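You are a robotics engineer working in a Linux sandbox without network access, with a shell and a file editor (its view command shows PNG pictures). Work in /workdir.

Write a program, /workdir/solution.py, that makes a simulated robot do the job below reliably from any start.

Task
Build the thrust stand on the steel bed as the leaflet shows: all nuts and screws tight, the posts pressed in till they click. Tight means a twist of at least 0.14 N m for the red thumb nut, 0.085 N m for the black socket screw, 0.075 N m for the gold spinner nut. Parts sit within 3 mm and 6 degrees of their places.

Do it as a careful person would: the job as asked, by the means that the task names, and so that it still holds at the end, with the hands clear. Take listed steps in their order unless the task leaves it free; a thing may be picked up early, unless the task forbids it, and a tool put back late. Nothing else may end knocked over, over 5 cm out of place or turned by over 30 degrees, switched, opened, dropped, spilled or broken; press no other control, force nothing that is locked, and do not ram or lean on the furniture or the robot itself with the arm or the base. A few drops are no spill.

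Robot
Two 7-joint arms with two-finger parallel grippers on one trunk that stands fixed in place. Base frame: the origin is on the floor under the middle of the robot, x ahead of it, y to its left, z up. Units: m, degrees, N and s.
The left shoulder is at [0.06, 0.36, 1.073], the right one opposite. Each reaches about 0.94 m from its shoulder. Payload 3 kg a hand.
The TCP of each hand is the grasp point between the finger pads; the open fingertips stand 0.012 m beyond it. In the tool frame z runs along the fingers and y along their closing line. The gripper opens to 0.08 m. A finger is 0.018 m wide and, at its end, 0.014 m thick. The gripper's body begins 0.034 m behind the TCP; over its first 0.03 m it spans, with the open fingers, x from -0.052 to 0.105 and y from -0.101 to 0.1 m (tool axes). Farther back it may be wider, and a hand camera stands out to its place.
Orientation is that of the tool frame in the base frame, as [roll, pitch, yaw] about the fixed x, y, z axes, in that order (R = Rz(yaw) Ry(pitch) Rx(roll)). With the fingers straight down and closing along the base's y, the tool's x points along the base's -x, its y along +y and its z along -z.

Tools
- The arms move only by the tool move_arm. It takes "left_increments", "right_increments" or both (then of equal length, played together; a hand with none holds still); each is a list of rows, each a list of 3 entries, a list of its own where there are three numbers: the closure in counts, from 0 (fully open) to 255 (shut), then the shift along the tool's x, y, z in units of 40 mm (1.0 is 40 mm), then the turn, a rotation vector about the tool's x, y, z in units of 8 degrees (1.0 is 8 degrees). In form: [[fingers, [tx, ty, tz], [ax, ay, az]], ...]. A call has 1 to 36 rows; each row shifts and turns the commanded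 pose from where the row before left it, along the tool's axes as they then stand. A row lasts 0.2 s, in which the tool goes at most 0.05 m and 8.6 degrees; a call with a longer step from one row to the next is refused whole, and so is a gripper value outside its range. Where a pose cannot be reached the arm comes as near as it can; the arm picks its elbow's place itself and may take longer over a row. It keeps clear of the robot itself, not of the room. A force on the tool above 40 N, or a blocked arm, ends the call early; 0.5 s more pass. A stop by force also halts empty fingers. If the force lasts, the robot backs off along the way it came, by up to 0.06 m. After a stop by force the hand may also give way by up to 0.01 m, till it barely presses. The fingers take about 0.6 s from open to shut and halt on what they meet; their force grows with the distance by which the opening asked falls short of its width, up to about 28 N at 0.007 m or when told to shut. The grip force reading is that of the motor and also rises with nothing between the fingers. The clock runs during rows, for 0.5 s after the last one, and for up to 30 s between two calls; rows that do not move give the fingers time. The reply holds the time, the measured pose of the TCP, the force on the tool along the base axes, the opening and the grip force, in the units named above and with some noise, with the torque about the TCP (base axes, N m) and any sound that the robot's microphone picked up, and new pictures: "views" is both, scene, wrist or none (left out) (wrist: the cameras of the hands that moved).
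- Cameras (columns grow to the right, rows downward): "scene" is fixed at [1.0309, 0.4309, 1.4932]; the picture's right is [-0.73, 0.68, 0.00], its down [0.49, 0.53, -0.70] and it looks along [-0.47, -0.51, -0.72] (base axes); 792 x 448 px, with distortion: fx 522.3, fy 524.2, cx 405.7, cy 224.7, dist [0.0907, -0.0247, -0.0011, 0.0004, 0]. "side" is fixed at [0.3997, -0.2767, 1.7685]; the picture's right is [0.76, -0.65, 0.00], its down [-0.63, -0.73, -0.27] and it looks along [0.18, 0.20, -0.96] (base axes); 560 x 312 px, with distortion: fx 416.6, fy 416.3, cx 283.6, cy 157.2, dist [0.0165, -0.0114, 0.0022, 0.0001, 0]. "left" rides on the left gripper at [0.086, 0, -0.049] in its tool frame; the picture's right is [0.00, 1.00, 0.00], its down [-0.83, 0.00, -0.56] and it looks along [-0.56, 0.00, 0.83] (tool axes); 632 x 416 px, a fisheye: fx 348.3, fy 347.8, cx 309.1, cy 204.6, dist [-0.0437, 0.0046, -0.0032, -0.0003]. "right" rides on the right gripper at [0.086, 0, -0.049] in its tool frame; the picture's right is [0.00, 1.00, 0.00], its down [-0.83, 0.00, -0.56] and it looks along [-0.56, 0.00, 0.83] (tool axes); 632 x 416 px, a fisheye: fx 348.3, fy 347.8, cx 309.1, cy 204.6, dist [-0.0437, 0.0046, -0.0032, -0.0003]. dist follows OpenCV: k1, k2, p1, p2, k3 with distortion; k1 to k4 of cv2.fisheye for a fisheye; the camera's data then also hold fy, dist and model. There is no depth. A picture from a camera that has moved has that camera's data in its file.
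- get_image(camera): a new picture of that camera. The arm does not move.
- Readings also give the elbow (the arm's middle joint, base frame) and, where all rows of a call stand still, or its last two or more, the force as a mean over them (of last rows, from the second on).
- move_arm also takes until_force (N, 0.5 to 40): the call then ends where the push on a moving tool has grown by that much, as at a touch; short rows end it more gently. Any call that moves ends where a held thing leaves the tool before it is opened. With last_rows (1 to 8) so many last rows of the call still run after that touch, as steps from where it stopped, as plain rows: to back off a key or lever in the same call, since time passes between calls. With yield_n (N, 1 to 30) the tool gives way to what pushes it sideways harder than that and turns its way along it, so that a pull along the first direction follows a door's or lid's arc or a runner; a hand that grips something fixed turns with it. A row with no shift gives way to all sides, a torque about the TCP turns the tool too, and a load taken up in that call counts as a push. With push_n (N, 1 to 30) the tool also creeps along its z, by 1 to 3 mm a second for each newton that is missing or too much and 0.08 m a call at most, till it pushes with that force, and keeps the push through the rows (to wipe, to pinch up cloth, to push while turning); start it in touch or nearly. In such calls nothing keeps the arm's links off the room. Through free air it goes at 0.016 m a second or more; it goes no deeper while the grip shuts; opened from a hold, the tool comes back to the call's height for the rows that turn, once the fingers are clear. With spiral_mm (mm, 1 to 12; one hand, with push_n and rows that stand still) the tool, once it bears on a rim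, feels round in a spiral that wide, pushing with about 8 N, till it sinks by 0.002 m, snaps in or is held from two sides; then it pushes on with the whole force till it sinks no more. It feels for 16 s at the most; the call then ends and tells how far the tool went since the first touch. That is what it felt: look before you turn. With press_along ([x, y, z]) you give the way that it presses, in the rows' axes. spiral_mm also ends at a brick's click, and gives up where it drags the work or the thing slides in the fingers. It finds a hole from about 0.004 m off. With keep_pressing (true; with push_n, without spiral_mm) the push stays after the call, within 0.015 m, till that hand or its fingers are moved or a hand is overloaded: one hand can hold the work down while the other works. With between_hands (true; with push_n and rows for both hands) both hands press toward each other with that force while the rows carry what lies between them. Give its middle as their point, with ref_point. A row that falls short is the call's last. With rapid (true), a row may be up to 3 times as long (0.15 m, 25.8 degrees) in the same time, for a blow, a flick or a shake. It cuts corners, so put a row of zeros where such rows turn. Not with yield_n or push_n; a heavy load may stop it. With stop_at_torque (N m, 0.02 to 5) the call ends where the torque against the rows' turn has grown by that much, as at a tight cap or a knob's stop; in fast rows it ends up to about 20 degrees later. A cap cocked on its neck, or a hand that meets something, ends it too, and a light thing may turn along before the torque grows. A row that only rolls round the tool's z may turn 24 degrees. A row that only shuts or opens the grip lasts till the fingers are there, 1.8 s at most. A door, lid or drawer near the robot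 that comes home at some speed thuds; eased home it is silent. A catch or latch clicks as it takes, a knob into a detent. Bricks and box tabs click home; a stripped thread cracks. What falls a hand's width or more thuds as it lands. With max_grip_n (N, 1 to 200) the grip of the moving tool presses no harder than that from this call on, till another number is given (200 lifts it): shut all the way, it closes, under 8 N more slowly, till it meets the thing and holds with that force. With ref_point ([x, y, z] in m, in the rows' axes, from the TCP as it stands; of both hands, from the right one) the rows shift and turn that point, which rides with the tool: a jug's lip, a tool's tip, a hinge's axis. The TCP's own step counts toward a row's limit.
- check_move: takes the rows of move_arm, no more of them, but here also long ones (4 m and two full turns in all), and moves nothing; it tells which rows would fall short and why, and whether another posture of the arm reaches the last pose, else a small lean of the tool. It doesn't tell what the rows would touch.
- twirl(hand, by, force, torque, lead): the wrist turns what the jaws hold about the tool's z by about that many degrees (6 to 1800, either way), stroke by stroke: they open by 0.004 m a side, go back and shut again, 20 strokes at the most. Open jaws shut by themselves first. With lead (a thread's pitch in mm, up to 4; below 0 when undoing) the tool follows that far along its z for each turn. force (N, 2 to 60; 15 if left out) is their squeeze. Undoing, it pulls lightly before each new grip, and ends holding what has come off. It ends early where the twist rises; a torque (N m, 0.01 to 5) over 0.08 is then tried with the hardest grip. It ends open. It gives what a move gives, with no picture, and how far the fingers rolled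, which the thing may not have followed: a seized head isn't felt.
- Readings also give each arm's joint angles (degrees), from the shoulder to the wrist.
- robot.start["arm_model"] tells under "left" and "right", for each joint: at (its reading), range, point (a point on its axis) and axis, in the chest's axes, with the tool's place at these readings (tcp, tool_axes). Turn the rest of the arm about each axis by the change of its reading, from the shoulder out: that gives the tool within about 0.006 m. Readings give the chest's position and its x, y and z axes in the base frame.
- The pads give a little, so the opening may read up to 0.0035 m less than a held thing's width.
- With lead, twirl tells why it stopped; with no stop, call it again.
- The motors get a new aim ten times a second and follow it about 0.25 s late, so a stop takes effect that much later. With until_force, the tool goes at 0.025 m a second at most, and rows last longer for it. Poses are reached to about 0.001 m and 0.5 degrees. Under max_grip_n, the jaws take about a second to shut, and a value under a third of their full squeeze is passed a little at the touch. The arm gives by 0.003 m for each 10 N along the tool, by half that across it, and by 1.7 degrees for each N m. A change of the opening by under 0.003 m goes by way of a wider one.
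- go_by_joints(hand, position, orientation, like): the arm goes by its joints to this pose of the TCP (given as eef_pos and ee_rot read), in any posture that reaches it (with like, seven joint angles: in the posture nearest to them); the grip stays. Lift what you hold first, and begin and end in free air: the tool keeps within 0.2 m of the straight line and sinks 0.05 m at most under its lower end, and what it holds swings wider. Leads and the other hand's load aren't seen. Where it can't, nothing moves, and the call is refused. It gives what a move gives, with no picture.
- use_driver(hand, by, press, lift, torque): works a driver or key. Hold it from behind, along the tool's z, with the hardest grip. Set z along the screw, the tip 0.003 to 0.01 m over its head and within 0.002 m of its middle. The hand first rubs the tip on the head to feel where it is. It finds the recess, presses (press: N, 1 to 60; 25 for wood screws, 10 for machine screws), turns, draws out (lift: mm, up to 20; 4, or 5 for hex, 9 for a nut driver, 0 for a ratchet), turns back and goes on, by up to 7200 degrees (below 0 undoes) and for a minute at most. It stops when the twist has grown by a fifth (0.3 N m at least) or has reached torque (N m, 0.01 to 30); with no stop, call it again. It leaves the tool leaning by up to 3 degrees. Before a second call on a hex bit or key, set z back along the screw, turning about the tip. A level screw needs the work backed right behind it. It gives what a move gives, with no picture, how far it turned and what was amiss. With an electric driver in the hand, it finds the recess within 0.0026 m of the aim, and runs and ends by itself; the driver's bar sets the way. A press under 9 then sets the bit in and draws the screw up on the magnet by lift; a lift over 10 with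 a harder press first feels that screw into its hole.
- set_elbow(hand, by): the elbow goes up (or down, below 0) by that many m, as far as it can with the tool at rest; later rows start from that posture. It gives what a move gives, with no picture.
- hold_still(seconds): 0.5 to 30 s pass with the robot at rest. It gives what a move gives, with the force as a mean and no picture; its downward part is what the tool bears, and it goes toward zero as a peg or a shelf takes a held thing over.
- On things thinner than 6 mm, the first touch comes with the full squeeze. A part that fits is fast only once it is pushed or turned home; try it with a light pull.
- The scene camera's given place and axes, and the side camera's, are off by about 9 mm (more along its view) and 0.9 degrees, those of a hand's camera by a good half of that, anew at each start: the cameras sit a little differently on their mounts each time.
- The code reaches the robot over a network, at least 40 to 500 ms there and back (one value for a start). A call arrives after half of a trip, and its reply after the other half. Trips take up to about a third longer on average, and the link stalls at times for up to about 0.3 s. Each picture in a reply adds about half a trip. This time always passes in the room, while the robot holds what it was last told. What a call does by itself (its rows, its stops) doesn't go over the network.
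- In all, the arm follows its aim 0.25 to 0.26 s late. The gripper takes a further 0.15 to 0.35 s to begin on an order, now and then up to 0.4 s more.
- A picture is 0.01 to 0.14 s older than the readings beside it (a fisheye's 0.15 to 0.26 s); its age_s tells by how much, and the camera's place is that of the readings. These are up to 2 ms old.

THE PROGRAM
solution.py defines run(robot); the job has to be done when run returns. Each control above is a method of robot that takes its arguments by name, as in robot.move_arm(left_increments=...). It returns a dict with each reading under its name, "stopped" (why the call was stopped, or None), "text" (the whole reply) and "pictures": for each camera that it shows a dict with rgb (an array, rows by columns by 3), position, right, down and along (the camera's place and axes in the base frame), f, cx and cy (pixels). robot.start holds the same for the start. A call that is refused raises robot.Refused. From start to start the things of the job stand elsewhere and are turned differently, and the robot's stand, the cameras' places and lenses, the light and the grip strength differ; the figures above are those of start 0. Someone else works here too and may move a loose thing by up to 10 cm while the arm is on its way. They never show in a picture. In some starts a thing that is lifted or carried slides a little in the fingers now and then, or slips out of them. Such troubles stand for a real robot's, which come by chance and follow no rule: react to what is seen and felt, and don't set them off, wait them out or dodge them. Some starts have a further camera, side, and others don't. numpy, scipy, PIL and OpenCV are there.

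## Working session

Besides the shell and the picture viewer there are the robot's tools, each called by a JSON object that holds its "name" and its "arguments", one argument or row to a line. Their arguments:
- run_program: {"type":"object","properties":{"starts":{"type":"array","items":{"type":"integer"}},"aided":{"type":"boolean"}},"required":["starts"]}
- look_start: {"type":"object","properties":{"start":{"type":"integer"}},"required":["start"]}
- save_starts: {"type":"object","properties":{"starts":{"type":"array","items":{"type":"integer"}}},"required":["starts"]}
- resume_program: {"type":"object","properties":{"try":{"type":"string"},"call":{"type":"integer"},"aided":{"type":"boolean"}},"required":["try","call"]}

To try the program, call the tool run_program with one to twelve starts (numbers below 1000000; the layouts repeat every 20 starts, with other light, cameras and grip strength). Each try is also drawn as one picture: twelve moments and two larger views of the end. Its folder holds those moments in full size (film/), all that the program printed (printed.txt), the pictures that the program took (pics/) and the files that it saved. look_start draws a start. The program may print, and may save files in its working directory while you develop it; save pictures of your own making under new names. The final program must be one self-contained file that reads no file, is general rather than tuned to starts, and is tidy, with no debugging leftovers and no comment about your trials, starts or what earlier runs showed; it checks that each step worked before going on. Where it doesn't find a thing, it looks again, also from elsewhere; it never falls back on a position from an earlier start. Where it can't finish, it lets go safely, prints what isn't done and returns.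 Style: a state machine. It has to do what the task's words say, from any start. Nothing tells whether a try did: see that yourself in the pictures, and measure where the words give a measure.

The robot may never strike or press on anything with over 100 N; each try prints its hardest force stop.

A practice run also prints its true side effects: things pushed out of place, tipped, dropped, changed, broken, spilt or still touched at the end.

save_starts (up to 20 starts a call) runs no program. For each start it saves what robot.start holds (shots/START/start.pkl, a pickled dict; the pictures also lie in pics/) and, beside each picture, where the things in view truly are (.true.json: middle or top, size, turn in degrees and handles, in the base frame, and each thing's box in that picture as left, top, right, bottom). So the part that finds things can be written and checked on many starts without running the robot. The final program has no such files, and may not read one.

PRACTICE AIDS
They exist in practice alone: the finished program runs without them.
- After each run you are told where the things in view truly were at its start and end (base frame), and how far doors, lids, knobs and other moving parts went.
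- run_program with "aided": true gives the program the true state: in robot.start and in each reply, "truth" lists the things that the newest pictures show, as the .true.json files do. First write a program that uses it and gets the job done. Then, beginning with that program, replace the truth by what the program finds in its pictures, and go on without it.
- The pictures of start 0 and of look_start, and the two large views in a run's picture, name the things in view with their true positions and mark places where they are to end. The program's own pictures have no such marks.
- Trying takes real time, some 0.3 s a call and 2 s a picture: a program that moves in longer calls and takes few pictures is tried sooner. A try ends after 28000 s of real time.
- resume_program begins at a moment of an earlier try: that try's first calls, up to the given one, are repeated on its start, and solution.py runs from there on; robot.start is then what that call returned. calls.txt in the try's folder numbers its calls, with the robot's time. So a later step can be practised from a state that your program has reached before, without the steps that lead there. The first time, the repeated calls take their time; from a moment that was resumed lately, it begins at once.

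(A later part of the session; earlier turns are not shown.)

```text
start 50: the program ran to its end; ended at 672 s after 214 calls; force stops 0; side effects: none; picture: runs/018_start50/film.png
truly, at the start (base frame, m): brass spacer block middle [0.555, 0.22, 0.746], turned -172.0 degrees; load cell middle [0.371, -0.211, 0.753], turned -118.0 degrees; mounted motor middle [0.521, -0.445, 0.764], turned -86.0 degrees; pink propeller middle [0.578, -0.377, 0.757], turned -78.0 degrees; guard ring middle [0.554, 0.105, 0.748], turned 2.0 degrees; red thumb nut middle [0.408, -0.048, 0.747], turned 53.0 degrees; red thumb nut middle [0.35, 0.079, 0.747], turned -57.0 degrees; black socket screw middle [0.351, -0.421, 0.749], turned -47.0 degrees; black socket screw middle [0.664, -0.301, 0.749], turned -173.0 degrees; guard post middle [0.44, 0.135, 0.784], turned -90.0 degrees; guard post middle [0.44, 0.09, 0.784], turned -90.0 degrees; guard post middle [0.44, 0.045, 0.784], turned -90.0 degrees; gold spinner nut middle [0.372, -0.364, 0.751], turned 144.0 degrees; blue hex driver middle [0.458, -0.427, 0.815], turned -90.0 degrees; steel bed middle [0.538, -0.144, 0.768], turned -90.0 degrees; boxed receiver middle [0.463, 0.32, 0.748], turned -170.0 degrees
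truly, at the end (base frame, m): brass spacer block middle [0.538, -0.07, 0.756], turned 90.0 degrees; load cell middle [0.538, -0.122, 0.775], turned -90.0 degrees; mounted motor middle [0.521, -0.445, 0.764], turned -86.0 degrees; pink propeller middle [0.578, -0.377, 0.757], turned -78.0 degrees; guard ring middle [0.554, 0.105, 0.748], turned 2.0 degrees; red thumb nut middle [0.537, -0.093, 0.791], turned 14.0 degrees; red thumb nut middle [0.396, 0.084, 0.747], turned -153.0 degrees; black socket screw middle [0.351, -0.421, 0.749], turned -47.0 degrees; black socket screw middle [0.664, -0.301, 0.749], turned -173.0 degrees; guard post middle [0.44, 0.135, 0.784], turned -90.0 degrees; guard post middle [0.44, 0.09, 0.784], turned -90.0 degrees; guard post middle [0.44, 0.045, 0.784], turned -90.0 degrees; gold spinner nut middle [0.372, -0.364, 0.751], turned 144.0 degrees; blue hex driver middle [0.458, -0.427, 0.815], turned -90.0 degrees; teal mailer front wall middle [0.358, 0.59, 0.741], turned to 0.0 degrees (shut 90.0, open 0.0); teal mailer left front ear middle [0.36, 0.689, 0.741], turned to -0.0 degrees (shut 90.0, open 0.0)
truly, parts that move: teal mailer front wall turns from 90 (shut) to 0 (open) degrees: 0 at the start, 0 to 0 on the way, 0 at the end; teal mailer right inner wall turns from 90 (shut) to 0 (open) degrees: -0 at the start, -0 to -0 on the way, -0 at the end; teal mailer right wall top turns from 90 (shut) to 0 (open) degrees: -0 at the start, -0 to -0 on the way, -0 at the end; teal mailer left front ear turns from 90 (shut) to 0 (open) degrees: -0 at the start, -0 to -0 on the way, -0 at the end
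Setback: the thumb nut has slipped out of the fingers.
Setback: no hand can get at the thumb nut.
Setback: no hand can get at the thumb nut.
Setback: no hand can get at the thumb nut.
Setback: no hand can get at the thumb nut.
Setback: no hand can get at the thumb nut.
Setback: no hand can get at the thumb nut.
Not done: thumb nut, motor, screw, screw, driver, propeller, spinner nut, post, post, post, guard ring.

start 34: the program ran to its end; ended at 1930 s after 634 calls; force stops 2, the hardest at 40 N; side effects: none; picture: runs/018_start34/film.png
truly, at the start (base frame, m): brass spacer block middle [0.456, 0.147, 0.746], turned 8.0 degrees; load cell middle [0.452, -0.239, 0.753], turned -107.0 degrees; mounted motor middle [0.375, -0.168, 0.764], turned -74.0 degrees; pink propeller middle [0.628, -0.427, 0.757], turned -78.0 degrees; guard ring middle [0.606, 0.028, 0.748], turned 4.0 degrees; red thumb nut middle [0.429, -0.118, 0.747], turned -26.0 degrees; red thumb nut middle [0.591, 0.141, 0.747], turned 153.0 degrees; black socket screw middle [0.675, -0.347, 0.749], turned -10.0 degrees; black socket screw middle [0.701, -0.192, 0.749], turned -63.0 degrees; guard post middle [0.49, 0.085, 0.784], turned -90.0 degrees; guard post middle [0.49, 0.04, 0.784], turned -90.0 degrees; guard post middle [0.49, -0.005, 0.784], turned -90.0 degrees; gold spinner nut middle [0.708, -0.424, 0.751], turned -161.0 degrees; blue hex driver middle [0.508, -0.477, 0.815], turned -90.0 degrees; steel bed middle [0.588, -0.194, 0.768], turned -90.0 degrees; boxed receiver middle [0.513, 0.27, 0.748], turned -170.0 degrees
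truly, at the end (base frame, m): brass spacer block middle [0.586, -0.12, 0.756], turned -90.0 degrees; load cell middle [0.587, -0.172, 0.775], turned -90.0 degrees; mounted motor middle [0.587, -0.225, 0.8], turned -90.0 degrees; pink propeller middle [0.587, -0.225, 0.814], turned -91.0 degrees; guard ring middle [0.606, 0.028, 0.748], turned 4.0 degrees; red thumb nut middle [0.586, -0.096, 0.791], turned -53.0 degrees; red thumb nut middle [0.586, -0.143, 0.791], turned 126.0 degrees; black socket screw middle [0.587, -0.249, 0.787], turned 176.0 degrees; black socket screw middle [0.587, -0.201, 0.787], turned 178.0 degrees; guard post middle [0.586, -0.304, 0.78], turned -137.0 degrees; guard post middle [0.559, -0.39, 0.747], turned 58.0 degrees; guard post middle [0.554, -0.089, 0.756], turned -169.0 degrees; gold spinner nut middle [0.587, -0.225, 0.83], turned 40.0 degrees; blue hex driver middle [0.508, -0.477, 0.815], turned -89.0 degrees; steel bed middle [0.586, -0.195, 0.768], turned -90.0 degrees; teal mailer left front ear middle [0.41, 0.639, 0.741], turned to -0.0 degrees (shut 90.0, open 0.0)
truly, parts that move: teal mailer left front ear turns from 90 (shut) to 0 (open) degrees: -0 at the start, -0 to -0 on the way, -0 at the end; teal mailer right inner wall turns from 90 (shut) to 0 (open) degrees: -0 at the start, -0 to -0 on the way, -0 at the end; teal mailer right wall top turns from 90 (shut) to 0 (open) degrees: -0 at the start, -0 to -0 on the way, -0 at the end
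Setback: the screw touched something too early.
Setback: the screw touched something too early.
Setback: the screw touched something too early.
Setback: the screw touched something too early.
Setback: injected drop of the propeller.
Setback: injected drop of the spinner nut.
Setback: injected drop of the post.
Setback: injected drop of the post.
Setback: the post touched something too early.
Setback: no hand can get at the post.
Setback: no hand can get at the post.
Setback: no hand can get at the post.
Setback: no hand can get at the post.
Setback: no hand can get at the post.
Setback: no hand can get at the post.
Setback: no hand can get at the post.
Not done: post, post, guard ring.

start 57: the program ran to its end; ended at 1486 s after 511 calls; force stops 0; side effects: none; picture: runs/018_start57/film.png
truly, at the start (base frame, m): brass spacer block middle [0.38, 0.015, 0.746], turned -110.0 degrees; load cell middle [0.428, -0.113, 0.753], turned -130.0 degrees; mounted motor middle [0.411, -0.363, 0.764], turned -156.0 degrees; pink propeller middle [0.628, -0.427, 0.757], turned -78.0 degrees; guard ring middle [0.641, 0.069, 0.748], turned 127.0 degrees; red thumb nut middle [0.459, 0.153, 0.747], turned 94.0 degrees; red thumb nut middle [0.449, -0.216, 0.747], turned 107.0 degrees; black socket screw middle [0.742, -0.262, 0.749], turned 5.0 degrees; black socket screw middle [0.566, -0.379, 0.749], turned -62.0 degrees; guard post middle [0.49, 0.085, 0.784], turned -90.0 degrees; guard post middle [0.49, 0.04, 0.784], turned -90.0 degrees; guard post middle [0.49, -0.005, 0.784], turned -90.0 degrees; gold spinner nut middle [0.5, -0.551, 0.751], turned 142.0 degrees; blue hex driver middle [0.508, -0.477, 0.815], turned -90.0 degrees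; boxed receiver middle [0.513, 0.27, 0.748], turned -170.0 degrees; steel bed middle [0.588, -0.194, 0.768], turned -90.0 degrees
truly, at the end (base frame, m): brass spacer block middle [0.586, -0.119, 0.756], turned -89.0 degrees; load cell middle [0.587, -0.17, 0.775], turned -89.0 degrees; mounted motor middle [0.588, -0.224, 0.8], turned -89.0 degrees; pink propeller middle [0.588, -0.224, 0.814], turned -90.0 degrees; guard ring middle [0.641, 0.069, 0.748], turned 127.0 degrees; red thumb nut middle [0.586, -0.095, 0.791], turned 58.0 degrees; red thumb nut middle [0.586, -0.142, 0.791], turned 101.0 degrees; black socket screw middle [0.588, -0.2, 0.787], turned -131.0 degrees; black socket screw middle [0.588, -0.248, 0.787], turned 105.0 degrees; guard post middle [0.49, 0.085, 0.784], turned -90.0 degrees; guard post middle [0.49, 0.04, 0.784], turned -90.0 degrees; guard post middle [0.49, -0.005, 0.784], turned -90.0 degrees; gold spinner nut middle [0.538, -0.19, 0.758], turned -168.0 degrees; blue hex driver middle [0.503, -0.385, 0.815], turned -90.0 degrees; steel bed middle [0.587, -0.194, 0.768], turned -89.0 degrees; teal mailer front wall middle [0.408, 0.54, 0.741], turned to 0.0 degrees (shut 90.0, open 0.0)
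truly, parts that move: teal mailer front wall turns from 90 (shut) to 0 (open) degrees: 0 at the start, 0 to 0 on the way, 0 at the end; teal mailer right inner wall turns from 90 (shut) to 0 (open) degrees: -0 at the start, -0 to -0 on the way, -0 at the end; teal mailer left front ear turns from 90 (shut) to 0 (open) degrees: -0 at the start, -0 to -0 on the way, -0 at the end; teal mailer right wall top turns from 90 (shut) to 0 (open) degrees: -0 at the start, -0 to -0 on the way, -0 at the end
Setback: injected drop of the propeller.
Setback: injected drop of the spinner nut.
Setback: no hand can get at the spinner nut.
Setback: no hand can get at the spinner nut.
Setback: no hand can get at the spinner nut.
Setback: no hand can get at the spinner nut.
Setback: no hand can get at the spinner nut.
Setback: no hand can get at the spinner nut.
Not done: driver, spinner nut, post, post, post, guard ring.

start 45: the program ran to its end; ended at 3106 s after 915 calls; force stops 0; side effects: ts post1 on the floor; picture: runs/018_start45/film.png
truly, at the start (base frame, m): brass spacer block middle [0.555, 0.032, 0.746], turned -121.0 degrees; load cell middle [0.441, -0.157, 0.753], turned 73.0 degrees; mounted motor middle [0.45, -0.489, 0.764], turned -160.0 degrees; pink propeller middle [0.628, -0.377, 0.757], turned -78.0 degrees; guard ring middle [0.768, 0.138, 0.748], turned -116.0 degrees; red thumb nut middle [0.392, -0.298, 0.747], turned 21.0 degrees; red thumb nut middle [0.388, 0.097, 0.747], turned -21.0 degrees; black socket screw middle [0.419, -0.422, 0.749], turned 37.0 degrees; black socket screw middle [0.701, -0.235, 0.749], turned 18.0 degrees; guard post middle [0.49, 0.135, 0.784], turned -90.0 degrees; guard post middle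 [0.49, 0.09, 0.784], turned -90.0 degrees; guard post middle [0.49, 0.045, 0.784], turned -90.0 degrees; gold spinner nut middle [0.376, -0.234, 0.751], turned -143.0 degrees; blue hex driver middle [0.508, -0.427, 0.815], turned -90.0 degrees; boxed receiver middle [0.513, 0.32, 0.748], turned -170.0 degrees; steel bed middle [0.588, -0.145, 0.768], turned -90.0 degrees
truly, at the end (base frame, m): brass spacer block middle [0.586, -0.07, 0.756], turned -89.0 degrees; load cell middle [0.587, -0.121, 0.775], turned -89.0 degrees; mounted motor middle [0.588, -0.175, 0.8], turned -89.0 degrees; pink propeller middle [0.588, -0.175, 0.814], turned -139.0 degrees; guard ring middle [0.768, 0.138, 0.748], turned -116.0 degrees; red thumb nut middle [0.586, -0.046, 0.791], turned 31.0 degrees; red thumb nut middle [0.586, -0.093, 0.791], turned -75.0 degrees; black socket screw middle [0.588, -0.151, 0.787], turned -41.0 degrees; guard post middle [0.587, -0.254, 0.78], turned 173.0 degrees; guard post middle [0.505, -0.447, 0.007], turned 38.0 degrees; guard post middle [0.5, -0.304, 0.747], turned -107.0 degrees; gold spinner nut middle [0.588, -0.175, 0.83], turned 12.0 degrees; blue hex driver middle [0.507, -0.427, 0.815], turned -90.0 degrees; teal mailer front wall middle [0.408, 0.59, 0.741], turned to 0.0 degrees (shut 90.0, open 0.0); steel bed middle [0.587, -0.145, 0.768], turned -90.0 degrees; teal mailer right front ear middle [0.41, 0.491, 0.741], turned to -0.0 degrees (shut 90.0, open 0.0)
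truly, parts that move: teal mailer front wall turns from 90 (shut) to 0 (open) degrees: 0 at the start, 0 to 0 on the way, 0 at the end; teal mailer right inner wall turns from 90 (shut) to 0 (open) degrees: -0 at the start, -0 to -0 on the way, -0 at the end; teal mailer right lid wing turns from 90 (shut) to 0 (open) degrees: 0 at the start, 0 to 0 on the way, 0 at the end; teal mailer right front ear turns from 90 (shut) to 0 (open) degrees: -0 at the start, -0 to -0 on the way, -0 at the end
Setback: the screw is not tight yet.
Setback: the screw is not tight yet.
Setback: injected drop of the propeller.
Setback: injected drop of the spinner nut.
Setback: injected drop of the post.
Setback: injected drop of the post.
Setback: the post can't be found.
Setback: the post can't be found.
Setback: the post can't be found.
Setback: no hand can get at the post.
Setback: the post can't be found.
Setback: no hand can get at the post.
Setback: the post can't be found.
Setback: no hand can get at the post.
Setback: no hand can get at the post.
Not done: post, post, guard ring.

start 22: the program ran to its end; ended at 1518 s after 410 calls; force stops 0; side effects: none; picture: runs/018_start22/film.png
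truly, at the start (base frame, m): brass spacer block middle [0.502, -0.104, 0.746], turned -23.0 degrees; load cell middle [0.44, -0.326, 0.753], turned -78.0 degrees; mounted motor middle [0.612, -0.427, 0.764], turned 98.0 degrees; pink propeller middle [0.678, -0.477, 0.757], turned -78.0 degrees; guard ring middle [0.679, 0.019, 0.748], turned 145.0 degrees; red thumb nut middle [0.435, 0.085, 0.747], turned -79.0 degrees; red thumb nut middle [0.454, 0.022, 0.747], turned 8.0 degrees; black socket screw middle [0.756, -0.514, 0.749], turned -147.0 degrees; black socket screw middle [0.747, -0.129, 0.749], turned -96.0 degrees; guard post middle [0.54, 0.035, 0.784], turned -90.0 degrees; guard post middle [0.54, -0.01, 0.784], turned -90.0 degrees; guard post middle [0.54, -0.055, 0.784], turned -90.0 degrees; gold spinner nut middle [0.526, -0.367, 0.751], turned 128.0 degrees; boxed receiver middle [0.563, 0.22, 0.748], turned -170.0 degrees; blue hex driver middle [0.558, -0.527, 0.815], turned -90.0 degrees; teal mailer right inner wall middle [0.531, 0.315, 0.741], turned to -0.0 degrees (shut 90.0, open 0.0)
truly, at the end (base frame, m): brass spacer block middle [0.637, -0.17, 0.756], turned -89.0 degrees; load cell middle [0.638, -0.221, 0.775], turned -89.0 degrees; mounted motor middle [0.639, -0.275, 0.8], turned 91.0 degrees; pink propeller middle [0.71, -0.284, 0.754], turned -134.0 degrees; guard ring middle [0.679, 0.019, 0.748], turned 145.0 degrees; red thumb nut middle [0.637, -0.146, 0.791], turned -142.0 degrees; red thumb nut middle [0.637, -0.193, 0.791], turned -34.0 degrees; black socket screw middle [0.638, -0.251, 0.787], turned 109.0 degrees; black socket screw middle [0.639, -0.299, 0.787], turned 95.0 degrees; guard post middle [0.54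, 0.035, 0.784], turned -90.0 degrees; guard post middle [0.54, -0.01, 0.784], turned -90.0 degrees; guard post middle [0.54, -0.055, 0.784], turned -90.0 degrees; gold spinner nut middle [0.526, -0.367, 0.751], turned 128.0 degrees; blue hex driver middle [0.558, -0.527, 0.815], turned -90.0 degrees; steel bed middle [0.637, -0.244, 0.768], turned -90.0 degrees; teal mailer left front ear middle [0.46, 0.589, 0.741], turned to -0.0 degrees (shut 90.0, open 0.0)
truly, parts that move: teal mailer right inner wall turns from 90 (shut) to 0 (open) degrees: -0 at the start, -0 to -0 on the way, -0 at the end; teal mailer left front ear turns from 90 (shut) to 0 (open) degrees: -0 at the start, -0 to -0 on the way, -0 at the end; teal mailer right wall top turns from 90 (shut) to 0 (open) degrees: -0 at the start, -0 to -0 on the way, -0 at the end
Setback: injected drop of the propeller.
Setback: no hand can get at the propeller.
Setback: no hand can get at the propeller.
Setback: no hand can get at the propeller.
Setback: no hand can get at the propeller.
Setback: no hand can get at the propeller.
Setback: no hand can get at the propeller.
Not done: propeller, spinner nut, post, post, post, guard ring.
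```

```bash
cd /workdir/dev; cat p6_plan.py; cat p2_shapes.py
```

```text
# --------------------------------------------------------------------------
# Planning: poses that are in reach and clear of everything, and ways to them
# --------------------------------------------------------------------------

PAD_MIDDLE = (0, 4)
PAD_SPOTS = (PAD_MIDDLE, (2.5, 4), (-2.5, 4), (0, 7), (5.5, 5), (-5.5, 5), (0, 9.5),
             (4, 8), (-4, 8), (6.5, 9.5), (-6.5, 9.5))
TILTS = range(-45, 46, 5)
ROLLS = (0, 5, -5, 10, -10)
LIFT_TO_SPARE = 0.09
SWIVELS = np.arange(-45, 46, 15)


@dataclass
class Grasp:
    approach: np.ndarray  # pose of the thing in the tool frame before the fingers shut
    hold: np.ndarray      # the same once the pads have lined it up
    contact: np.ndarray   # where the pads touch it, in the tool frame
    width: float
    opening: float        # of the fingers before and after


def link_gaps(bench, hand, joints, skip=None):
    """How far each of the arm's links stays from the wall and the things, for rows of joint angles."""
    links = hand.arm.links(joints)
    return np.minimum(bench.wall_gap(links), bench.relief(skip).headroom(links, Relief.WIDE))


def strains(bench, hand, tools, opening, skip=None):
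    """A cost for each tool pose: small with room to spare, infinite if it can't be taken."""
    _, firsts, copies = np.unique(tools.reshape(-1, 16).round(4) + 0.0, axis=0,
                                  return_index=True, return_inverse=True)
    tools, relief = tools[firsts], bench.relief(skip)
    costs = np.zeros(len(tools))

    def charge(chosen, room, least, ample, weight=1):
        costs[chosen] += np.where(room < least, np.inf, weight * ramp(room, ample, least))
        return np.flatnonzero(np.isfinite(costs))

    alive = np.arange(len(tools))
    for shape, margin, least in ((fingers(opening), Relief.TIGHT, 0.9 * MM), (HAND, Relief.FAIR, 4 * MM)):
        alive = charge(alive, bench.wall_gap(apply_each(tools[alive], shape.corners)), 1.5 * MM, 15 * MM, 3)
        points = apply_each(tools[alive], shape.cloud)
        costs[alive] += 1.5 * (relief.headroom(points, margin + 1) < least)
        alive = charge(alive, relief.headroom(points, margin), least, 2 * least)
    for lift in (0, LIFT_TO_SPARE):
        if len(alive):
            joints, room = hand.arm.solve(raised(tools[alive], lift))
            costs[alive] += 0.05 * np.abs(joints[:, 6] - hand.joints[6])
            charge(alive, link_gaps(bench, hand, joints, skip).min(1), 4 * MM, 30 * MM, 2)
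            alive = charge(alive, room, 3, 18)
    return costs[copies.ravel()]


def easiest(bench, hand, tools, opening, extra=0.0, skip=None):
    """The index of the best of some tool poses, or None."""
    tools = np.asarray(tools)
    costs = strains(bench, hand, tools, opening, skip) + extra
    return int(costs.argmin()) if np.isfinite(costs.min()) else None


def grip_frames(thing):
    """For each grip width, the tool frames that close on the thing with a level closing line."""
    down = -thing.pose[:3, 2] if lean_of(thing.pose) < 20 else -UP
    lines = [thing.pose[:3, :3] @ turn("z", yaw)[:3, 0] for _, yaw, _ in thing.kind.grips]
    most_slope = min(0.35, min(abs(line @ down) for line in lines) + 0.05)
    frames = {}
    for (point, _, width), line in zip(thing.kind.grips, lines):
        for side in (line, -line) if abs(line @ down) < most_slope else ():
            frame = shift(*apply(thing.pose, np.array(point) * MM))
            across = unit(np.cross(side, down))
            frame[:3, :3] = np.stack([across, side, np.cross(across, side)], 1)
            frames.setdefault(width * MM, []).append(frame)
    return frames


def plan_grasp(bench, hand, thing, goals, goal_costs, end_on=False):
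    """The best grasp that can be had both where the thing is and at one of the goals;
    with end_on, only one that has the thing's axis along the tool's."""
    groups = []
    for rank, (width, frames) in enumerate(grip_frames(thing).items()):
        for roll, tilt, (x, z), spare in itertools.product(ROLLS, TILTS, PAD_SPOTS, (16, 8)):
            if end_on and (roll or tilt or x or lean_of(thing.pose) > 20):
                continue
            if not roll or (thing.kind.shape.radius < 20 * MM and tilt <= 30 and spare == 8):
                cost = 3 * rank + abs(roll) + abs(tilt) / 8 + math.dist((x, z), PAD_MIDDLE) / 4 + 2 * (spare < 16)
                groups.append((cost, width, np.array(frames), roll, tilt, np.array([x, 0, z]) * MM, spare * MM))
    best_cost, best = np.inf, None
    for cost, width, frames, roll, tilt, contact, spare in sorted(groups, key=lambda group: group[0]):
        if cost > best_cost - 0.5:
            break
        opening = min(FULL_OPENING, width + spare)
        stance = turn("y", -tilt) @ shift(*-contact)
        tools, holds = frames @ turn("x", roll) @ stance, inverse(frames @ stance) @ thing.pose
        costs = cost + strains(bench, hand, tools, opening, thing)
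        alive = [index for index in np.flatnonzero(costs < best_cost)
                 if HAND.depth(apply(holds[index], thing.kind.shape.probes)).min() > 1.5 * MM]
        if alive:
            placing = (goals[None] @ inverse(holds[alive])[:, None]).reshape(-1, 4, 4)
            placing = strains(bench, hand, placing, opening, thing).reshape(len(alive), -1)
            costs = costs[alive] + (placing + goal_costs).min(1)
            if costs.min() < best_cost:
                best_cost, index = costs.min(), alive[costs.argmin()]
                best = Grasp(inverse(tools[index]) @ thing.pose, holds[index], contact, width, opening)
    return best


def plan_view(bench, hand, target, reach, yaw, tilt):
    """A tool pose from which the camera looks at a point, about as asked, or None."""
    options = list(itertools.product((1, 1.25, 1.6), range(-180, 180, 15), range(-30, 31, 10)))
    costs = np.array([8 * (farther - 1) + abs(aside) / 25 + abs(more) / 12 for farther, aside, more in options])
    tools = np.array([pointing_down(target, yaw + aside, tilt + more)
                      @ shift(*(-farther * reach * CAMERA_SIGHT - CAMERA_ON_TOOL))
                      for farther, aside, more in options])
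    for chosen in (costs < 2, costs < 5, costs < np.inf):
        index = easiest(bench, hand, tools[chosen], FULL_OPENING, costs[chosen])
        if index is not None:
            return tools[chosen][index]
    return None


def plan_way(bench, hand, goal):
    """Poses that lead up and across, over everything in the way, to above a goal."""
    ends, _ = hand.arm.solve([hand.aim, goal])
    ends[0] = hand.joints + wrap(ends[0] - hand.joints, 2 * math.pi)
    count = math.ceil(max(np.degrees(np.abs(ends[1] - ends[0]).max()) / 7, distance(hand.aim, goal) / 0.03))
    tools, _, _ = hand.arm.forward(np.linspace(*ends, max(count, 1) + 1))
    tools[0], tools[-1] = hand.aim, goal
    asked = FULL_OPENING * (1 - hand.closure / SHUT)
    cloud = [HAND.cloud[::3], fingers(hand.opening).probes]
    cloud.append(apply(hand.hold, hand.load.kind.shape.probes) if hand.load else fingers(asked).probes)
    cloud = np.vstack(cloud)
    tools[:, 1, 3] += np.maximum(0, 15 * MM - bench.wall_gap(apply_each(tools, cloud)))
    points = apply_each(tools, cloud)
    room = np.minimum(bench.relief().headroom(points, Relief.WIDE) - (0.03 if hand.load else 0.02),
                      points[..., 2].min(1) - bench.height - 0.06)
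    heights = np.pad(tools[:, 2, 3] - room, 1, "edge")
    heights = np.max([heights[:-2], heights[1:-1], heights[2:], np.linspace(*tools[[0, -1], 2, 3], len(tools))], 0)
    tools[:, 2, 3] = np.minimum(np.maximum.accumulate(heights), np.maximum.accumulate(heights[::-1])[::-1])
    return [raised(hand.aim, tools[0, 2, 3] - hand.aim[2, 3]), *tools, raised(goal, tools[-1, 2, 3] - goal[2, 3])]


def plan_posture(bench, hand, way):
    """Joint angles to take at the start of a way so that the elbow stays clear
    and ends upright, or None if the present ones will do."""
    others, room = hand.arm.solve([way[0]] * len(SWIVELS), SWIVELS)
    passed = hand.arm.trace(np.vstack([hand.joints, others[room > 3]]), way)
    gaps = np.min([link_gaps(bench, hand, joints) for joints in passed], 0)
    costs = (3 * ramp(gaps, 45 * MM, 5 * MM).sum(1) + 2 * ramp(hand.arm.room(passed).min(0), 3, -15)
             + np.abs(np.degrees(passed[-1, :, 2])) / 30)
    costs[1:] += 1
    return passed[0, costs.argmin()] if costs.argmin() else None


def travel(bench, hand, goal):
    if distance(hand.aim, goal) < 8 * MM and angle_between(hand.aim, goal) < 4:
        hand.follow([goal])
        return
    way, stride = plan_way(bench, hand, goal), 0.035 if hand.load else 0.045
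    off_wall = max(0, 40 * MM - bench.wall_gap(apply(way[0], HAND.corners)))
    free_air = shift(0, off_wall, 40 * MM) @ way[0]
    posture = plan_posture(bench, hand, [free_air, *way, goal])
    if posture is not None:
        hand.follow([way[0], free_air], stride)
        hand.take_posture(free_air, posture)
        way = plan_way(bench, hand, goal)
    hand.follow(way, stride)
    if distance(hand.pose, way[-1]) > 6 * MM or angle_between(hand.pose, way[-1]) > 4:
        clear = bench.height + 0.26 + (hand.load.kind.shape.radius if hand.load else 0)
        above = raised(way[-1], max(0, clear - way[-1][2, 3]))
        hand.aim = hand.pose
        hand.rise(max(0, clear - hand.pose[2, 3]))
        hand.take_posture(above, hand.arm.solve([above])[0][0])
    if distance(hand.aim, goal) > 0.1 * MM:
        hand.follow([goal], stride)


# --------------------------------------------------------------------------
# Shapes: unions of convex solids, drawn in millimetres
# --------------------------------------------------------------------------

def box(x, y, z):
    return np.array([[a, b, c] for a in x for b in y for c in z], float)


def circle(radius, x=0.0, y=0.0, z=0.0, sides=24):
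    angles = np.linspace(0, 2 * math.pi, sides, endpoint=False)
    return np.stack([x + radius * np.cos(angles), y + radius * np.sin(angles), z + 0 * angles], 1)


def lathe(*profile, x=0.0, y=0.0, sides=24):
    """Solid of revolution through the given (radius, height) pairs."""
    return np.vstack([circle(radius, x, y, z, sides) for radius, z in profile])


def rod(radius, z, x=0.0, y=0.0, sides=24):
    return lathe((radius, z[0]), (radius, z[1]), x=x, y=y, sides=sides)


def slab(x, y, z, corner):
    """Level rectangle with rounded corners."""
    return np.vstack([circle(corner, a, b, z, 20) for a in (x[0] + corner, x[1] - corner)
                      for b in (y[0] + corner, y[1] - corner)])


def panel(x, y, z):
    return box(x, y, [z])[[0, 1, 3, 2]]


def cut_up(start, end, spacing):
    count = max(1, round(np.linalg.norm(end - start) / spacing))
    return start + (np.arange(count)[:, None] + 0.5) / count * (end - start)


class Shape:
    """Convex solids, each with its paint, and marks (holes, labels) on top faces.

    It holds points along all edges, each with its direction and the normals of
    the two faces that meet there, and points spread over the painted faces."""

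    def __init__(self, solids, marks=(), spacing=2.0):
        hulls = [ConvexHull(corners * MM) for _, corners in solids]
        self.corners = np.vstack([hull.points[hull.vertices] for hull in hulls])
        planes = [np.unique(hull.equations.round(6), axis=0) for hull in hulls]
        self.solids = [(hull.points, faces) for hull, faces in zip(hulls, planes)]
        self.planes = np.vstack(planes)
        self.first_planes = np.cumsum([0] + [len(p) for p in planes[:-1]])
        self.centre = (self.corners.min(0) + self.corners.max(0)) / 2
        self.radius = np.linalg.norm(self.corners - self.centre, axis=1).max()
        self.height = self.corners[:, 2].max()
        self._trace_edges(hulls, marks, spacing * MM)
        self._spread_skin(hulls, [paint for paint, _ in solids], marks, 1.5 * spacing * MM)
        outermost = np.vstack([self.corners, self.points])
        self.probes = outermost[np.unique(np.round(outermost / (4 * MM)), axis=0, return_index=True)[1]]
        self.cloud = np.vstack([self.corners, self.points[self.sharp], self.skin])

    def depth(self, points):
        """How far each point lies outside the shape (below 0: inside)."""
        beyond = points @ self.planes[:, :3].T + self.planes[:, 3]
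        return np.maximum.reduceat(beyond, self.first_planes, axis=1).min(1)

    def shades(self, points, eye):
        """Which of the points the shape hides from an eye."""
        beyond = points @ self.planes[:, :3].T + self.planes[:, 3] + 0.1 * MM
        rate = (eye - points) @ self.planes[:, :3].T + 1e-12
        crossing = -beyond / rate
        enter = np.maximum.reduceat(np.where(rate < 0, crossing, 0), self.first_planes, axis=1)
        leave = np.minimum.reduceat(np.where(rate > 0, crossing, 1), self.first_planes, axis=1)
        return (np.maximum(enter, 0) < np.minimum(leave, 1)).any(1)

    def _trace_edges(self, hulls, marks, spacing):
        rows = []
        for hull in hulls:
            for face, (corners, others) in enumerate(zip(hull.simplices, hull.neighbors)):
                for skipped, other in enumerate(others):
                    normals = hull.equations[[face, other], :3]
                    if other > face and normals[0] @ normals[1] < 0.9999:
                        start, end = hull.points[np.delete(corners, skipped)]
                        rows += [(point, unit(end - start), *normals)
                                 for point in cut_up(start, end, spacing)]
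        rows = np.array(rows)
        points, first, second = rows[:, 0], rows[:, 2], rows[:, 3]
        cosine = (first * second).sum(1, keepdims=True)
        free = np.ones(len(rows), bool)
        for face, other in ((first, second), (second, first)):
            onward = unit(other - cosine * face)
            free &= (cosine[:, 0] > 0.7) | (self.depth(points + 0.5 * MM * (onward - face)) > 0)
        rows = list(rows[free & (self.depth(points) > -0.05 * MM)])
        solid_count = len(rows)
        for _, line in marks:
            for start, end in zip(line * MM, np.roll(line, -1, 0) * MM):
                rows += [(point, unit(end - start), UP, UP) for point in cut_up(start, end, spacing)]
        rows = np.array(rows)
        self.points, self.along, self.faces = rows[:, 0], rows[:, 1], rows[:, 2:]
        self.marked = np.arange(len(rows)) >= solid_count
        self.sharp = self.marked | ((rows[:, 2] * rows[:, 3]).sum(1) < 0.7)

    def _spread_skin(self, hulls, paints, marks, spacing):
        dice = np.random.default_rng(0)
        points, normals, names = [], [], []
        for hull, paint in zip(hulls, paints):
            corners = hull.points[hull.simplices]
            areas = np.linalg.norm(np.cross(*(corners[:, 1:] - corners[:, :1]).swapaxes(0, 1)), axis=1)
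            picks = dice.choice(len(areas), int(hull.area / spacing ** 2) + 1, p=areas / areas.sum())
            points.append((dice.dirichlet([1, 1, 1], len(picks))[..., None] * corners[picks]).sum(1))
            normals.append(hull.equations[picks, :3])
            names += [paint or ""] * len(picks)
        points, normals, names = np.vstack(points), np.vstack(normals), np.array(names, "U8")
        for paint, line in marks:
            inside = (np.abs(points / MM - line.mean(0)) < np.ptp(line, axis=0) / 2 + 0.01).all(1)
            names[inside] = paint or ""
        bare = self.depth(points + 0.2 * MM * normals) > 0
        self.skin, self.skin_normals, self.paints = points[bare], normals[bare], names[bare]


STUDS = (-82.0, -129.0)
SCREW_HOLES = (24.0, -24.0)
GUARD_RADIUS = 79.0
GUARD_SPOTS = circle(GUARD_RADIUS, sides=3)[:, :2]
RACK_HOLES = (-45.0, 0.0, 45.0)


def blade(side):
    stations = ((6, -3.5, 4), (16, -5.7, 5.5), (28, -7.8, 6.8), (35, -8.3, 6.3), (42, -8.6, 4.8),
                (50, -8.9, 2.8), (56, -8.6, 0.4), (61, -7.6, -2.8), (63.3, -6.5, -4.8))
    return np.array([[side * x, side * y, z] for x, *edges in stations for y in edges for z in (4, 5)])


def ring_wall(index, pieces=36):
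    ends = [index, (index + 1) % pieces]
    return np.vstack([circle(r, z=z, sides=pieces)[ends] for r in (69.2, 73.6) for z in (0, 16)])


# The bed's lower edges are lost in its shadow; drawn set back, they count as hidden.
BED = Shape([("steel", np.vstack([slab((-151.5, 91.5), (-80, 80), 0, 8), slab((-136, 76), (-65, 65), -10, 8)]))]
            + [(None, rod(3, (0, 46), x, sides=12)) for x in STUDS] + [(None, rod(4.5, (0, 9), sides=12))],
            [(None, circle(4.1, x, y)) for x, y in GUARD_SPOTS], spacing=6)
SPACER = Shape([("brass", box((-35.5, 35.5), (-12, 12), (0, 12)))],
               [(None, circle(3.3, x, z=12, sides=16)) for x in (-23.5, 23.5)])
CELL = Shape([("silver", box((-141, 34), (-12, 12), (0, 22))), (None, rod(2.5, (22, 26.5), sides=12))],
             [("rose", panel((-119, -92), (-8, 8), 22))]
             + [(None, circle(3.3, x, z=22, sides=16)) for x in STUDS]
             + [(None, circle(3.0, x, z=22, sides=16)) for x in SCREW_HOLES], spacing=3)
THUMB_NUT = Shape([("red", lathe((8.3, 0), (9.8, 3.5), (9.8, 14)))], [(None, circle(3.2, z=14, sides=16))])
MOTOR = Shape([("black", box((-33, 33), (-16, 16), (8, 14))),
               ("black", box((-33, 33), (-16, -12.7), (0, 8))), ("black", box((-33, 33), (12.7, 16), (0, 8))),
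               ("black", rod(14, (14, 30))), (None, rod(14, (30, 32))), (None, rod(2.5, (32, 48), sides=12))],
              [(None, circle(14, z=32))])
SCREW = Shape([("black", lathe((2, 0), (3, 1.3), (3, 12), sides=16)),
               ("black", lathe((5, 12), (5, 17.4), (4.3, 18), sides=16))], spacing=1.5)
DRIVER = Shape([(None, rod(2.85, (0, 62), sides=12)),
                ("blue", lathe((8, 61.4), (12.85, 67), (12.85, 134.2), (12.4, 138.4), sides=6)),
                (None, lathe((10.8, 138.4), (10.8, 142), (9.8, 143)))], spacing=3)
PROPELLER = Shape([("pink", rod(6.75, (0, 9))), ("pink", blade(1)), ("pink", blade(-1))],
                  [(None, circle(2.6, z=9, sides=12))])
SPINNER = Shape([("brass", lathe((7.95, 0), (7.9, 8), (7.2, 13), (4.5, 18), (0.8, 22)))])
POST = Shape([(None, lathe((2.5, 0), (4, 2), (4, 8), sides=16)), (None, rod(8, (8, 10))),
              (None, lathe((6.45, 10), (6.45, 63), (6, 63.5))),
              (None, lathe((3, 63.5), (3, 73.5), (1.2, 75.5), sides=16))])
RING = Shape([("orange", ring_wall(index)) for index in range(36)]
             + [("orange", rod(8, (0, 16), x, y)) for x, y in GUARD_SPOTS],
             [(None, circle(3.4, x, y, 16, 16)) for x, y in GUARD_SPOTS], spacing=5)
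RACK = Shape([("wood", box((-62.5, 62.5), (-15, 15), (0, 14)))], spacing=3)
DRIVER_STAND = Shape([("wood", box((-19.4, 19.4), (-17, 17), (0, 44))),
                      ("wood", box((-112, -19.4), (-17, 17), (0, 14)))],
                     [(None, circle(3, x, z=14, sides=12)) for x in (-92, -50)], spacing=3)
PROPELLER_STAND = Shape([("wood", box((-22, 22), (-16, 16), (0, 5))), (None, rod(4, (5, 13), sides=12))],
                        spacing=3)
LEAFLET = Shape([("white", np.vstack([box((0, 4), (-210, 210), [5]), box((152, 156), (-210, 210), [265])])),
                 (None, np.vstack([box((10, 190), (-205, 205), [0]), box([154], (-205, 205), [255])]))],
                spacing=12)


HAND = Shape([(None, corners) for corners in (
    box((-22, 22), (-104, 104), (-60, -34)), box((-30, 30), (-104, 104), (-110, -60)),
    box((-30, 30), (-92, 92), (-152, -110)), rod(45, (-160, -100), sides=12), rod(52, (-260, -160), sides=12),
    box((-53, -20), (-18, 18), (-84, -39)), box((20, 80), (-9, 9), (-98, -68)),
    box((74, 114), (-18, 18), (-84, -46)))], spacing=4.5)
CAMERA_ON_TOOL = np.array([0.086, 0.0, -0.049])
CAMERA_SIGHT = unit([-0.56, 0.0, 0.83])
FULL_OPENING = 80 * MM
FINGERTIP_BEYOND = 12 * MM


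@functools.lru_cache(maxsize=None)
def finger_shape(opening_mm):
    inner = opening_mm / 2
    sections = ((9, 14, (-6, 12)), (10.5, 21, (-18, -6)), (10.5, 27, (-34, -18)))
    return Shape([(None, box((-half, half), (side * inner, side * (inner + thick)), z))
                  for half, thick, z in sections for side in (1, -1)], spacing=2.5)


def fingers(opening):
    return finger_shape(round(opening / MM))


@dataclass(eq=False)
class Kind:
    """A sort of thing. Lengths are in millimetres, in the shape's own frame."""
    name: str
    shape: Shape
    level: float                 # height of the outline that shows from above
    period: float = 0.0          # it looks the same after such a turn; 0: round
    grips: tuple = ()            # (point between the pads, yaw of the closing line, width)
    falls: tuple = ()            # (roll, pitch) of the other ways it can lie
    rights_itself: float = 0.0   # lean from which it settles upright when let go

    @property
    def rests(self):
        return (0, 0), *self.falls

    @property
    def propped_rests(self):
        """(roll, pitch) of the ways it can lie with one side up on something."""
        steps = range(-30, 31, 15)
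        tilts = [tilt for tilt in itertools.product(steps if self.period else [0], steps) if 0 < math.hypot(*tilt) < 35]
        return [(roll + aside, pitch + along) for roll, pitch in self.rests for aside, along in tilts]


def round_grips(width, *heights):
    return tuple(((0, 0, height), yaw, width) for height in heights for yaw in np.arange(0, 180, 7.5))


WALL_GRIPS = tuple((tuple(apply(turn("z", yaw), (71.4, 0, 11))), yaw, 4.5)
                   for yaw in range(0, 360, 15) if yaw % 120 not in (0, 15, 105))
KINDS = {kind.name: kind for kind in (
    Kind("bed", BED, 0, 360),
    Kind("leaflet", LEAFLET, 5, 360),
    Kind("rack", RACK, 14, 180),
    Kind("driver stand", DRIVER_STAND, 14, 360),
    Kind("propeller stand", PROPELLER_STAND, 5, 180),
    Kind("spacer", SPACER, 12, 180, (((0, 0, 10), 90, 24), ((0, 0, 10), 0, 71)), ((90, 0),), 30),
    Kind("load cell", CELL, 22, 360, (((-53.5, 0, 11), 90, 24),), ((90, 0), (-90, 0))),
    Kind("thumb nut", THUMB_NUT, 14, 0, round_grips(20, 10), ((0, 90), (0, 180)), 22),
    Kind("motor", MOTOR, 14, 180, (((0, 0, 12), 90, 32), ((0, 0, 12), 0, 66), *round_grips(28, 26)),
         ((96, 0),), 20),
    Kind("screw", SCREW, 17, 0, round_grips(10, 17), ((0, 81), (0, 180))),
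    Kind("driver", DRIVER, 143, 60, tuple(((0, 0, 113), yaw, 23) for yaw in (30, 90, 150)), ((90, 0),)),
    Kind("propeller", PROPELLER, 5, 180, (((0, 0, 8.5), 90, 13.5),), ((180, 0),)),
    Kind("spinner nut", SPINNER, 12, 0, round_grips(16, 9.5), ((0, 92),), 22),
    Kind("post", POST, 63, 0, round_grips(13, 47), ((0, 92),)),
    Kind("guard ring", RING, 16, 120, WALL_GRIPS),
)}


@dataclass(eq=False)
class Thing:
    """A thing on the bench; its pose is None while it is in a hand or lost."""
    kind: Kind
    pose: np.ndarray = None
    last_seen: np.ndarray = None

    @property
    def centre(self):
        return apply(self.pose, self.kind.shape.centre)
```

```bash
cd /workdir/dev; sed -n 296,475p p7_job.py
```

```text
    def staging_goals(self, hand):
        """Poses on a free spot of the mat in which the present part can be set down, and their costs."""
        thing, bench = self.thing, self.bench
        kind, relief = thing.kind, bench.relief(thing)
        free = cv2.distanceTransform(np.uint8(relief.layers[0] < bench.height + MM), cv2.DIST_L2, 5) * relief.CELL
        (front, back), (right, left) = bench.mat
        inset = kind.shape.radius + 20 * MM
        spots = np.mgrid[front + inset:back - inset:0.01, right + 0.12:left - inset:0.01].reshape(2, -1).T
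        merits = np.minimum(free[tuple(relief.cells(spots).T)], inset + 40 * MM)
        for reaching in {hand, self.right}:
            span = np.linalg.norm(spots - reaching.arm.points[0, :2], axis=1)
            merits -= np.maximum(0, np.abs(span - 0.55) - 0.13) + 0.01 * np.abs(span - 0.55)
        rests = [(0, resting(kind.shape))]
        if thing.pose is not None and lean_of(thing.pose) > 30:
            leans = [lean for lean in (-kind.rights_itself, kind.rights_itself) if lean]
            rests += [(3, resting(kind.shape, *fall)) for lean in leans for fall in ((lean, 0), (0, lean))]
            rests += [(20, resting(kind.shape, *fall)) for fall in kind.falls[:1] if lean_of(thing.pose) > 150 > max(fall)]
        options = list(itertools.product(rests, range(0, 360, 15)))
        spot = spots[merits.argmax()]
        return (np.array([flat(*spot, bench.height, yaw) @ rest for (_, rest), yaw in options]),
                np.array([float(cost) for (cost, _), _ in options]))

    def driver_is_in_the_way(self):
        driver = self.bench.named("driver")[0]
        return (self.thing is not driver and driver.pose is not None and self.sits(DRIVER_HOME, driver.pose, 5)
                and distance(driver.pose, self.thing.pose) < 0.14)

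    def plan_driver_detour(self):
        """Has the driver wait in a spare hole of its stand till the present step is done."""
        self.agenda.insert(self.agenda.index(self.step), replace(DRIVER_ASIDE))
        if DRIVER_HOME in self.done:
            self.done.remove(DRIVER_HOME)
            self.agenda.remove(DRIVER_HOME)
            self.agenda.insert(self.agenda.index(self.step) + 1, DRIVER_HOME)

    # ---- Handling ----------------------------------------------------------

    def lose(self, thing, last_seen):
        thing.pose, thing.last_seen = None, last_seen
        self.seated = {step: other for step, other in self.seated.items() if other is not thing}

    def park(self, hand):
        travel(self.bench, hand, PARKING[hand.side])

    def come_down_to(self, tool):
        """Brings the open fingers down round something, from above it."""
        hand = self.hand
        touched = hand.lower(hand.aim[2, 3] - tool[2, 3] - 25 * MM)
        if not touched:
            hand.home_in(raised(tool, 25 * MM))
            touched = hand.lower(hand.pose[2, 3] - tool[2, 3])
        return not touched or hand.pose[2, 3] - tool[2, 3] < 1.5 * MM

    def pick_up(self, grasp):
        """Grips the present part from above and lifts it."""
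        hand, thing = self.hand, self.thing
        tool = thing.pose @ inverse(grasp.approach)
        self.lose(thing, thing.centre)
        if not self.come_down_to(tool):
            raise Trouble(f"the fingers met something on their way to the {thing.kind.name}")
        hand.set_opening(0)
        if not -4.5 * MM < hand.opening - grasp.width < 3 * MM or hand.opening < 2 * MM:
            hand.set_opening(grasp.opening)
            raise Trouble(f"the fingers did not get the {thing.kind.name}")
        x, _, z = apply(inverse(hand.pose) @ tool, grasp.contact) - grasp.contact
        hand.load, hand.grasp, hand.hold = thing, grasp, shift(x, 0, z) @ grasp.hold
        if not hand.pull_up(45 * MM):
            hand.let_go(grasp.opening)
            raise Trouble(f"the {thing.kind.name} does not come free")

    def carry_over(self, goals, costs, height):
        """Takes the load to above the best of the goals, and tells which that is."""
        hand = self.hand
        tools = goals @ inverse(hand.hold)
        index = easiest(self.bench, hand, tools, hand.grasp.opening, costs)
        if index is None:
            index = easiest(self.bench, hand, raised(tools, 4 * MM), hand.opening + 4 * MM, costs)
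        if index is not None:
            travel(self.bench, hand, raised(tools[index], height))
            return goals[index]
        return None

    def put_aside(self):
        """Sets the load down on a free spot of the mat."""
        hand, thing = self.hand, self.hand.load
        goal = self.carry_over(*self.staging_goals(hand), 50 * MM)
        hand.lower(56 * MM if goal is not None else hand.pose[2, 3] - self.bench.height, stride=3 * MM)
        self.lose(thing, apply(hand.pose @ hand.hold, thing.kind.shape.centre))
        hand.let_go(hand.grasp.opening)
        hand.rise(HOVER)

    def holds_end_on(self):
        """Whether the load's axis lies along the tool's, as it must to be turned."""
        return lean_of(self.hand.hold) > 177 and np.hypot(*self.hand.hold[:2, 3]) < 3 * MM

    def turn_nut(self):
        """Turns the nut between the fingers on, for as long as one call lasts.
        Fingers that slip round it are asked for less of a margin."""
        hand, step = self.hand, self.step
        slipping = self.turned > 1.4 * step.thread
        self.turned += hand.twirl(1800, step.lead, step.torque * (0.82 if slipping else 1))
        if "rose to the torque" in hand.stop:
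            self.fastened.add(step)
        elif slipping or hand.stop:
            self.setbacks += 1.5

    def turn_screw(self, step, tip):
        """Drives the screw under the tip; tells whether the twist has stopped it."""
        hand = self.hand
        for _ in range(12):
            hand.work_driver(3600, step.torque)
            if hand.stop or np.hypot(*apply(inverse(self.place(step)) @ hand.pose, tip)[:2]) > 3.5 * MM:
                break
            self.seated[step].pose = raised(self.place(step), step.loose / 2 * MM)
            upright = pointing_down(apply(hand.pose, tip), yaw_of(hand.pose) - 180) @ shift(*-tip)
            hand.follow([upright])
            hand.home_in(upright, tip)
        return "twist" in hand.stop

    def feel_in(self, height, guided):
        """Takes the load down its guide; height() tells how far it has yet to go."""
        hand, step = self.hand, self.step
        hand.lower(height() + 2 * MM, stride=2 * MM)
        if height() > max(guided - 2.5 * MM, 2 * MM):
            hand.push_down(step.push or 7, spiral_mm=min(6, 3 + self.setbacks))
        elif step.push:
            hand.push_down(step.push, ARM_SPLAY)
        before = guided - 0.5 * MM
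        while 1.5 * MM < height() < before - 2 * MM:
            before = height()
            hand.push_down(step.push or 6)

    def after_seating(self, pose):
        """Notes that the present part sits at its place, and tells what it needs next."""
        step, thing = self.step, self.thing
        thing.pose, self.seated[step] = pose, thing
        if step.lead:
            slack = 4.5 if self.turned > 0.6 * step.thread else 2
            if not (step in self.fastened and self.sits(step, pose, slack)):
                return State.TWIRL
        if step in GUARD_STEPS and self.setbacks < MOST_SETBACKS - 2:
            if not (self.posts_are_fast() and self.sits(step, pose, 2.5)):
                return State.PRESS
        if step.part == "driver":
            self.seated.pop(step)
            if step is DRIVER_HOME and not self.fastened.issuperset(SCREW_STEPS):
                return State.NEXT_STEP
        self.done.add(step)
        return State.NEXT_STEP

    # ---- The states --------------------------------------------------------

    def prepare(self):
        """Clears the left arm away and finds the bed."""
        self.bench = Bench()
        self.park(self.left)
        for x, y in FIRST_LOOKS:
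            self.right.ask_opening(FULL_OPENING)
            travel(self.bench, self.right, pointing_down((x, y, 1.15), 0, -15) @ shift(*-CAMERA_ON_TOOL))
            self.first_view = self.right.look()
            views = [self.first_view]
            score, pose = best_of(self.bench.detect(KINDS["bed"], views, area_round((0.62, -0.2), 0.4, 0.55)))
            if pose is not None:
                score, _ = fit_within(BED, pose, views, (), BED.centre, spread(4, 4, 16), spread(5, 5, 8, 1, 1, 1))
            if score > SURE_MERIT:
                self.bench.add("bed", pose)
                self.bench.find_mat(views)
                return State.SURVEY
        raise Trouble("the steel bed is not in sight")

    def survey(self):
        """Finds everything on the bench, and how the hand's camera sits."""
        bench = self.bench
        bench.unseen_height = KINDS["driver"].shape.height + 15 * MM
        views = [self.first_view] + self.look_round()
        self.calibrate(views, (12, 10, 8, 6, 4, 3, 2, 1.5, 1))
        bench.find_mat(views)
        for name in ("leaflet", "driver stand", "rack"):
            score, pose = best_of(bench.detect(KINDS[name], views, bench.mat, count=8))
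```

```bash
cd /workdir/runs; ls -d 01[2-8]_*; for d in 01[2-8]_*; do grep -H -n -E "slipped out|left the tool|no longer where|gripped anew" $d/out.txt 2>/dev/null | cut -c1-150; done | head -80
```

```text
012_start1
012_start11
012_start2
012_start3
013_start0
013_start10
013_start13
013_start17
013_start18
013_start5
013_start6
013_start9
014_start11
014_start13
014_start17
014_start4
015_start1001
015_start12
015_start14
015_start15
015_start16
015_start19
015_start20
015_start25
015_start30
015_start37
015_start7
015_start8
016_start1001
017_start1001
018_start21
018_start22
018_start23
018_start29
018_start33
018_start34
018_start36
018_start38
018_start40
018_start45
018_start50
018_start57
013_start10/out.txt:111:  !! #205 Trouble the motor is no longer where it was
013_start17/out.txt:27:  !! #61 Trouble the driver is no longer where it was
013_start5/out.txt:105:  !! #196 Dropped the thumb nut has slipped out of the fingers
013_start5/out.txt:123:  !! #222 Dropped the thumb nut has slipped out of the fingers
013_start5/out.txt:141:  !! #248 Dropped the thumb nut has slipped out of the fingers
013_start5/out.txt:159:  !! #275 Dropped the thumb nut has slipped out of the fingers
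014_start17/out.txt:179:  !! #284 Trouble the screw is no longer where it was
015_start12/out.txt:30:  !! #39 Dropped the spacer has slipped out of the fingers
015_start19/out.txt:58:  !! #87 Dropped the thumb nut has slipped out of the fingers
015_start20/out.txt:143:  !! #209 Dropped the motor has slipped out of the fingers
015_start30/out.txt:430:  !! #637 Trouble the guard ring is no longer where it was
015_start37/out.txt:292:  !! #454 Trouble the spinner nut has to be gripped anew
015_start8/out.txt:142:  !! #202 Trouble the motor is no longer where it was
018_start21/out.txt:29:  !! #52 Dropped the spacer has slipped out of the fingers
018_start33/out.txt:30:  !! #44 Dropped the spacer has slipped out of the fingers
018_start50/out.txt:100:  !! #143 Dropped the thumb nut has slipped out of the fingers
```

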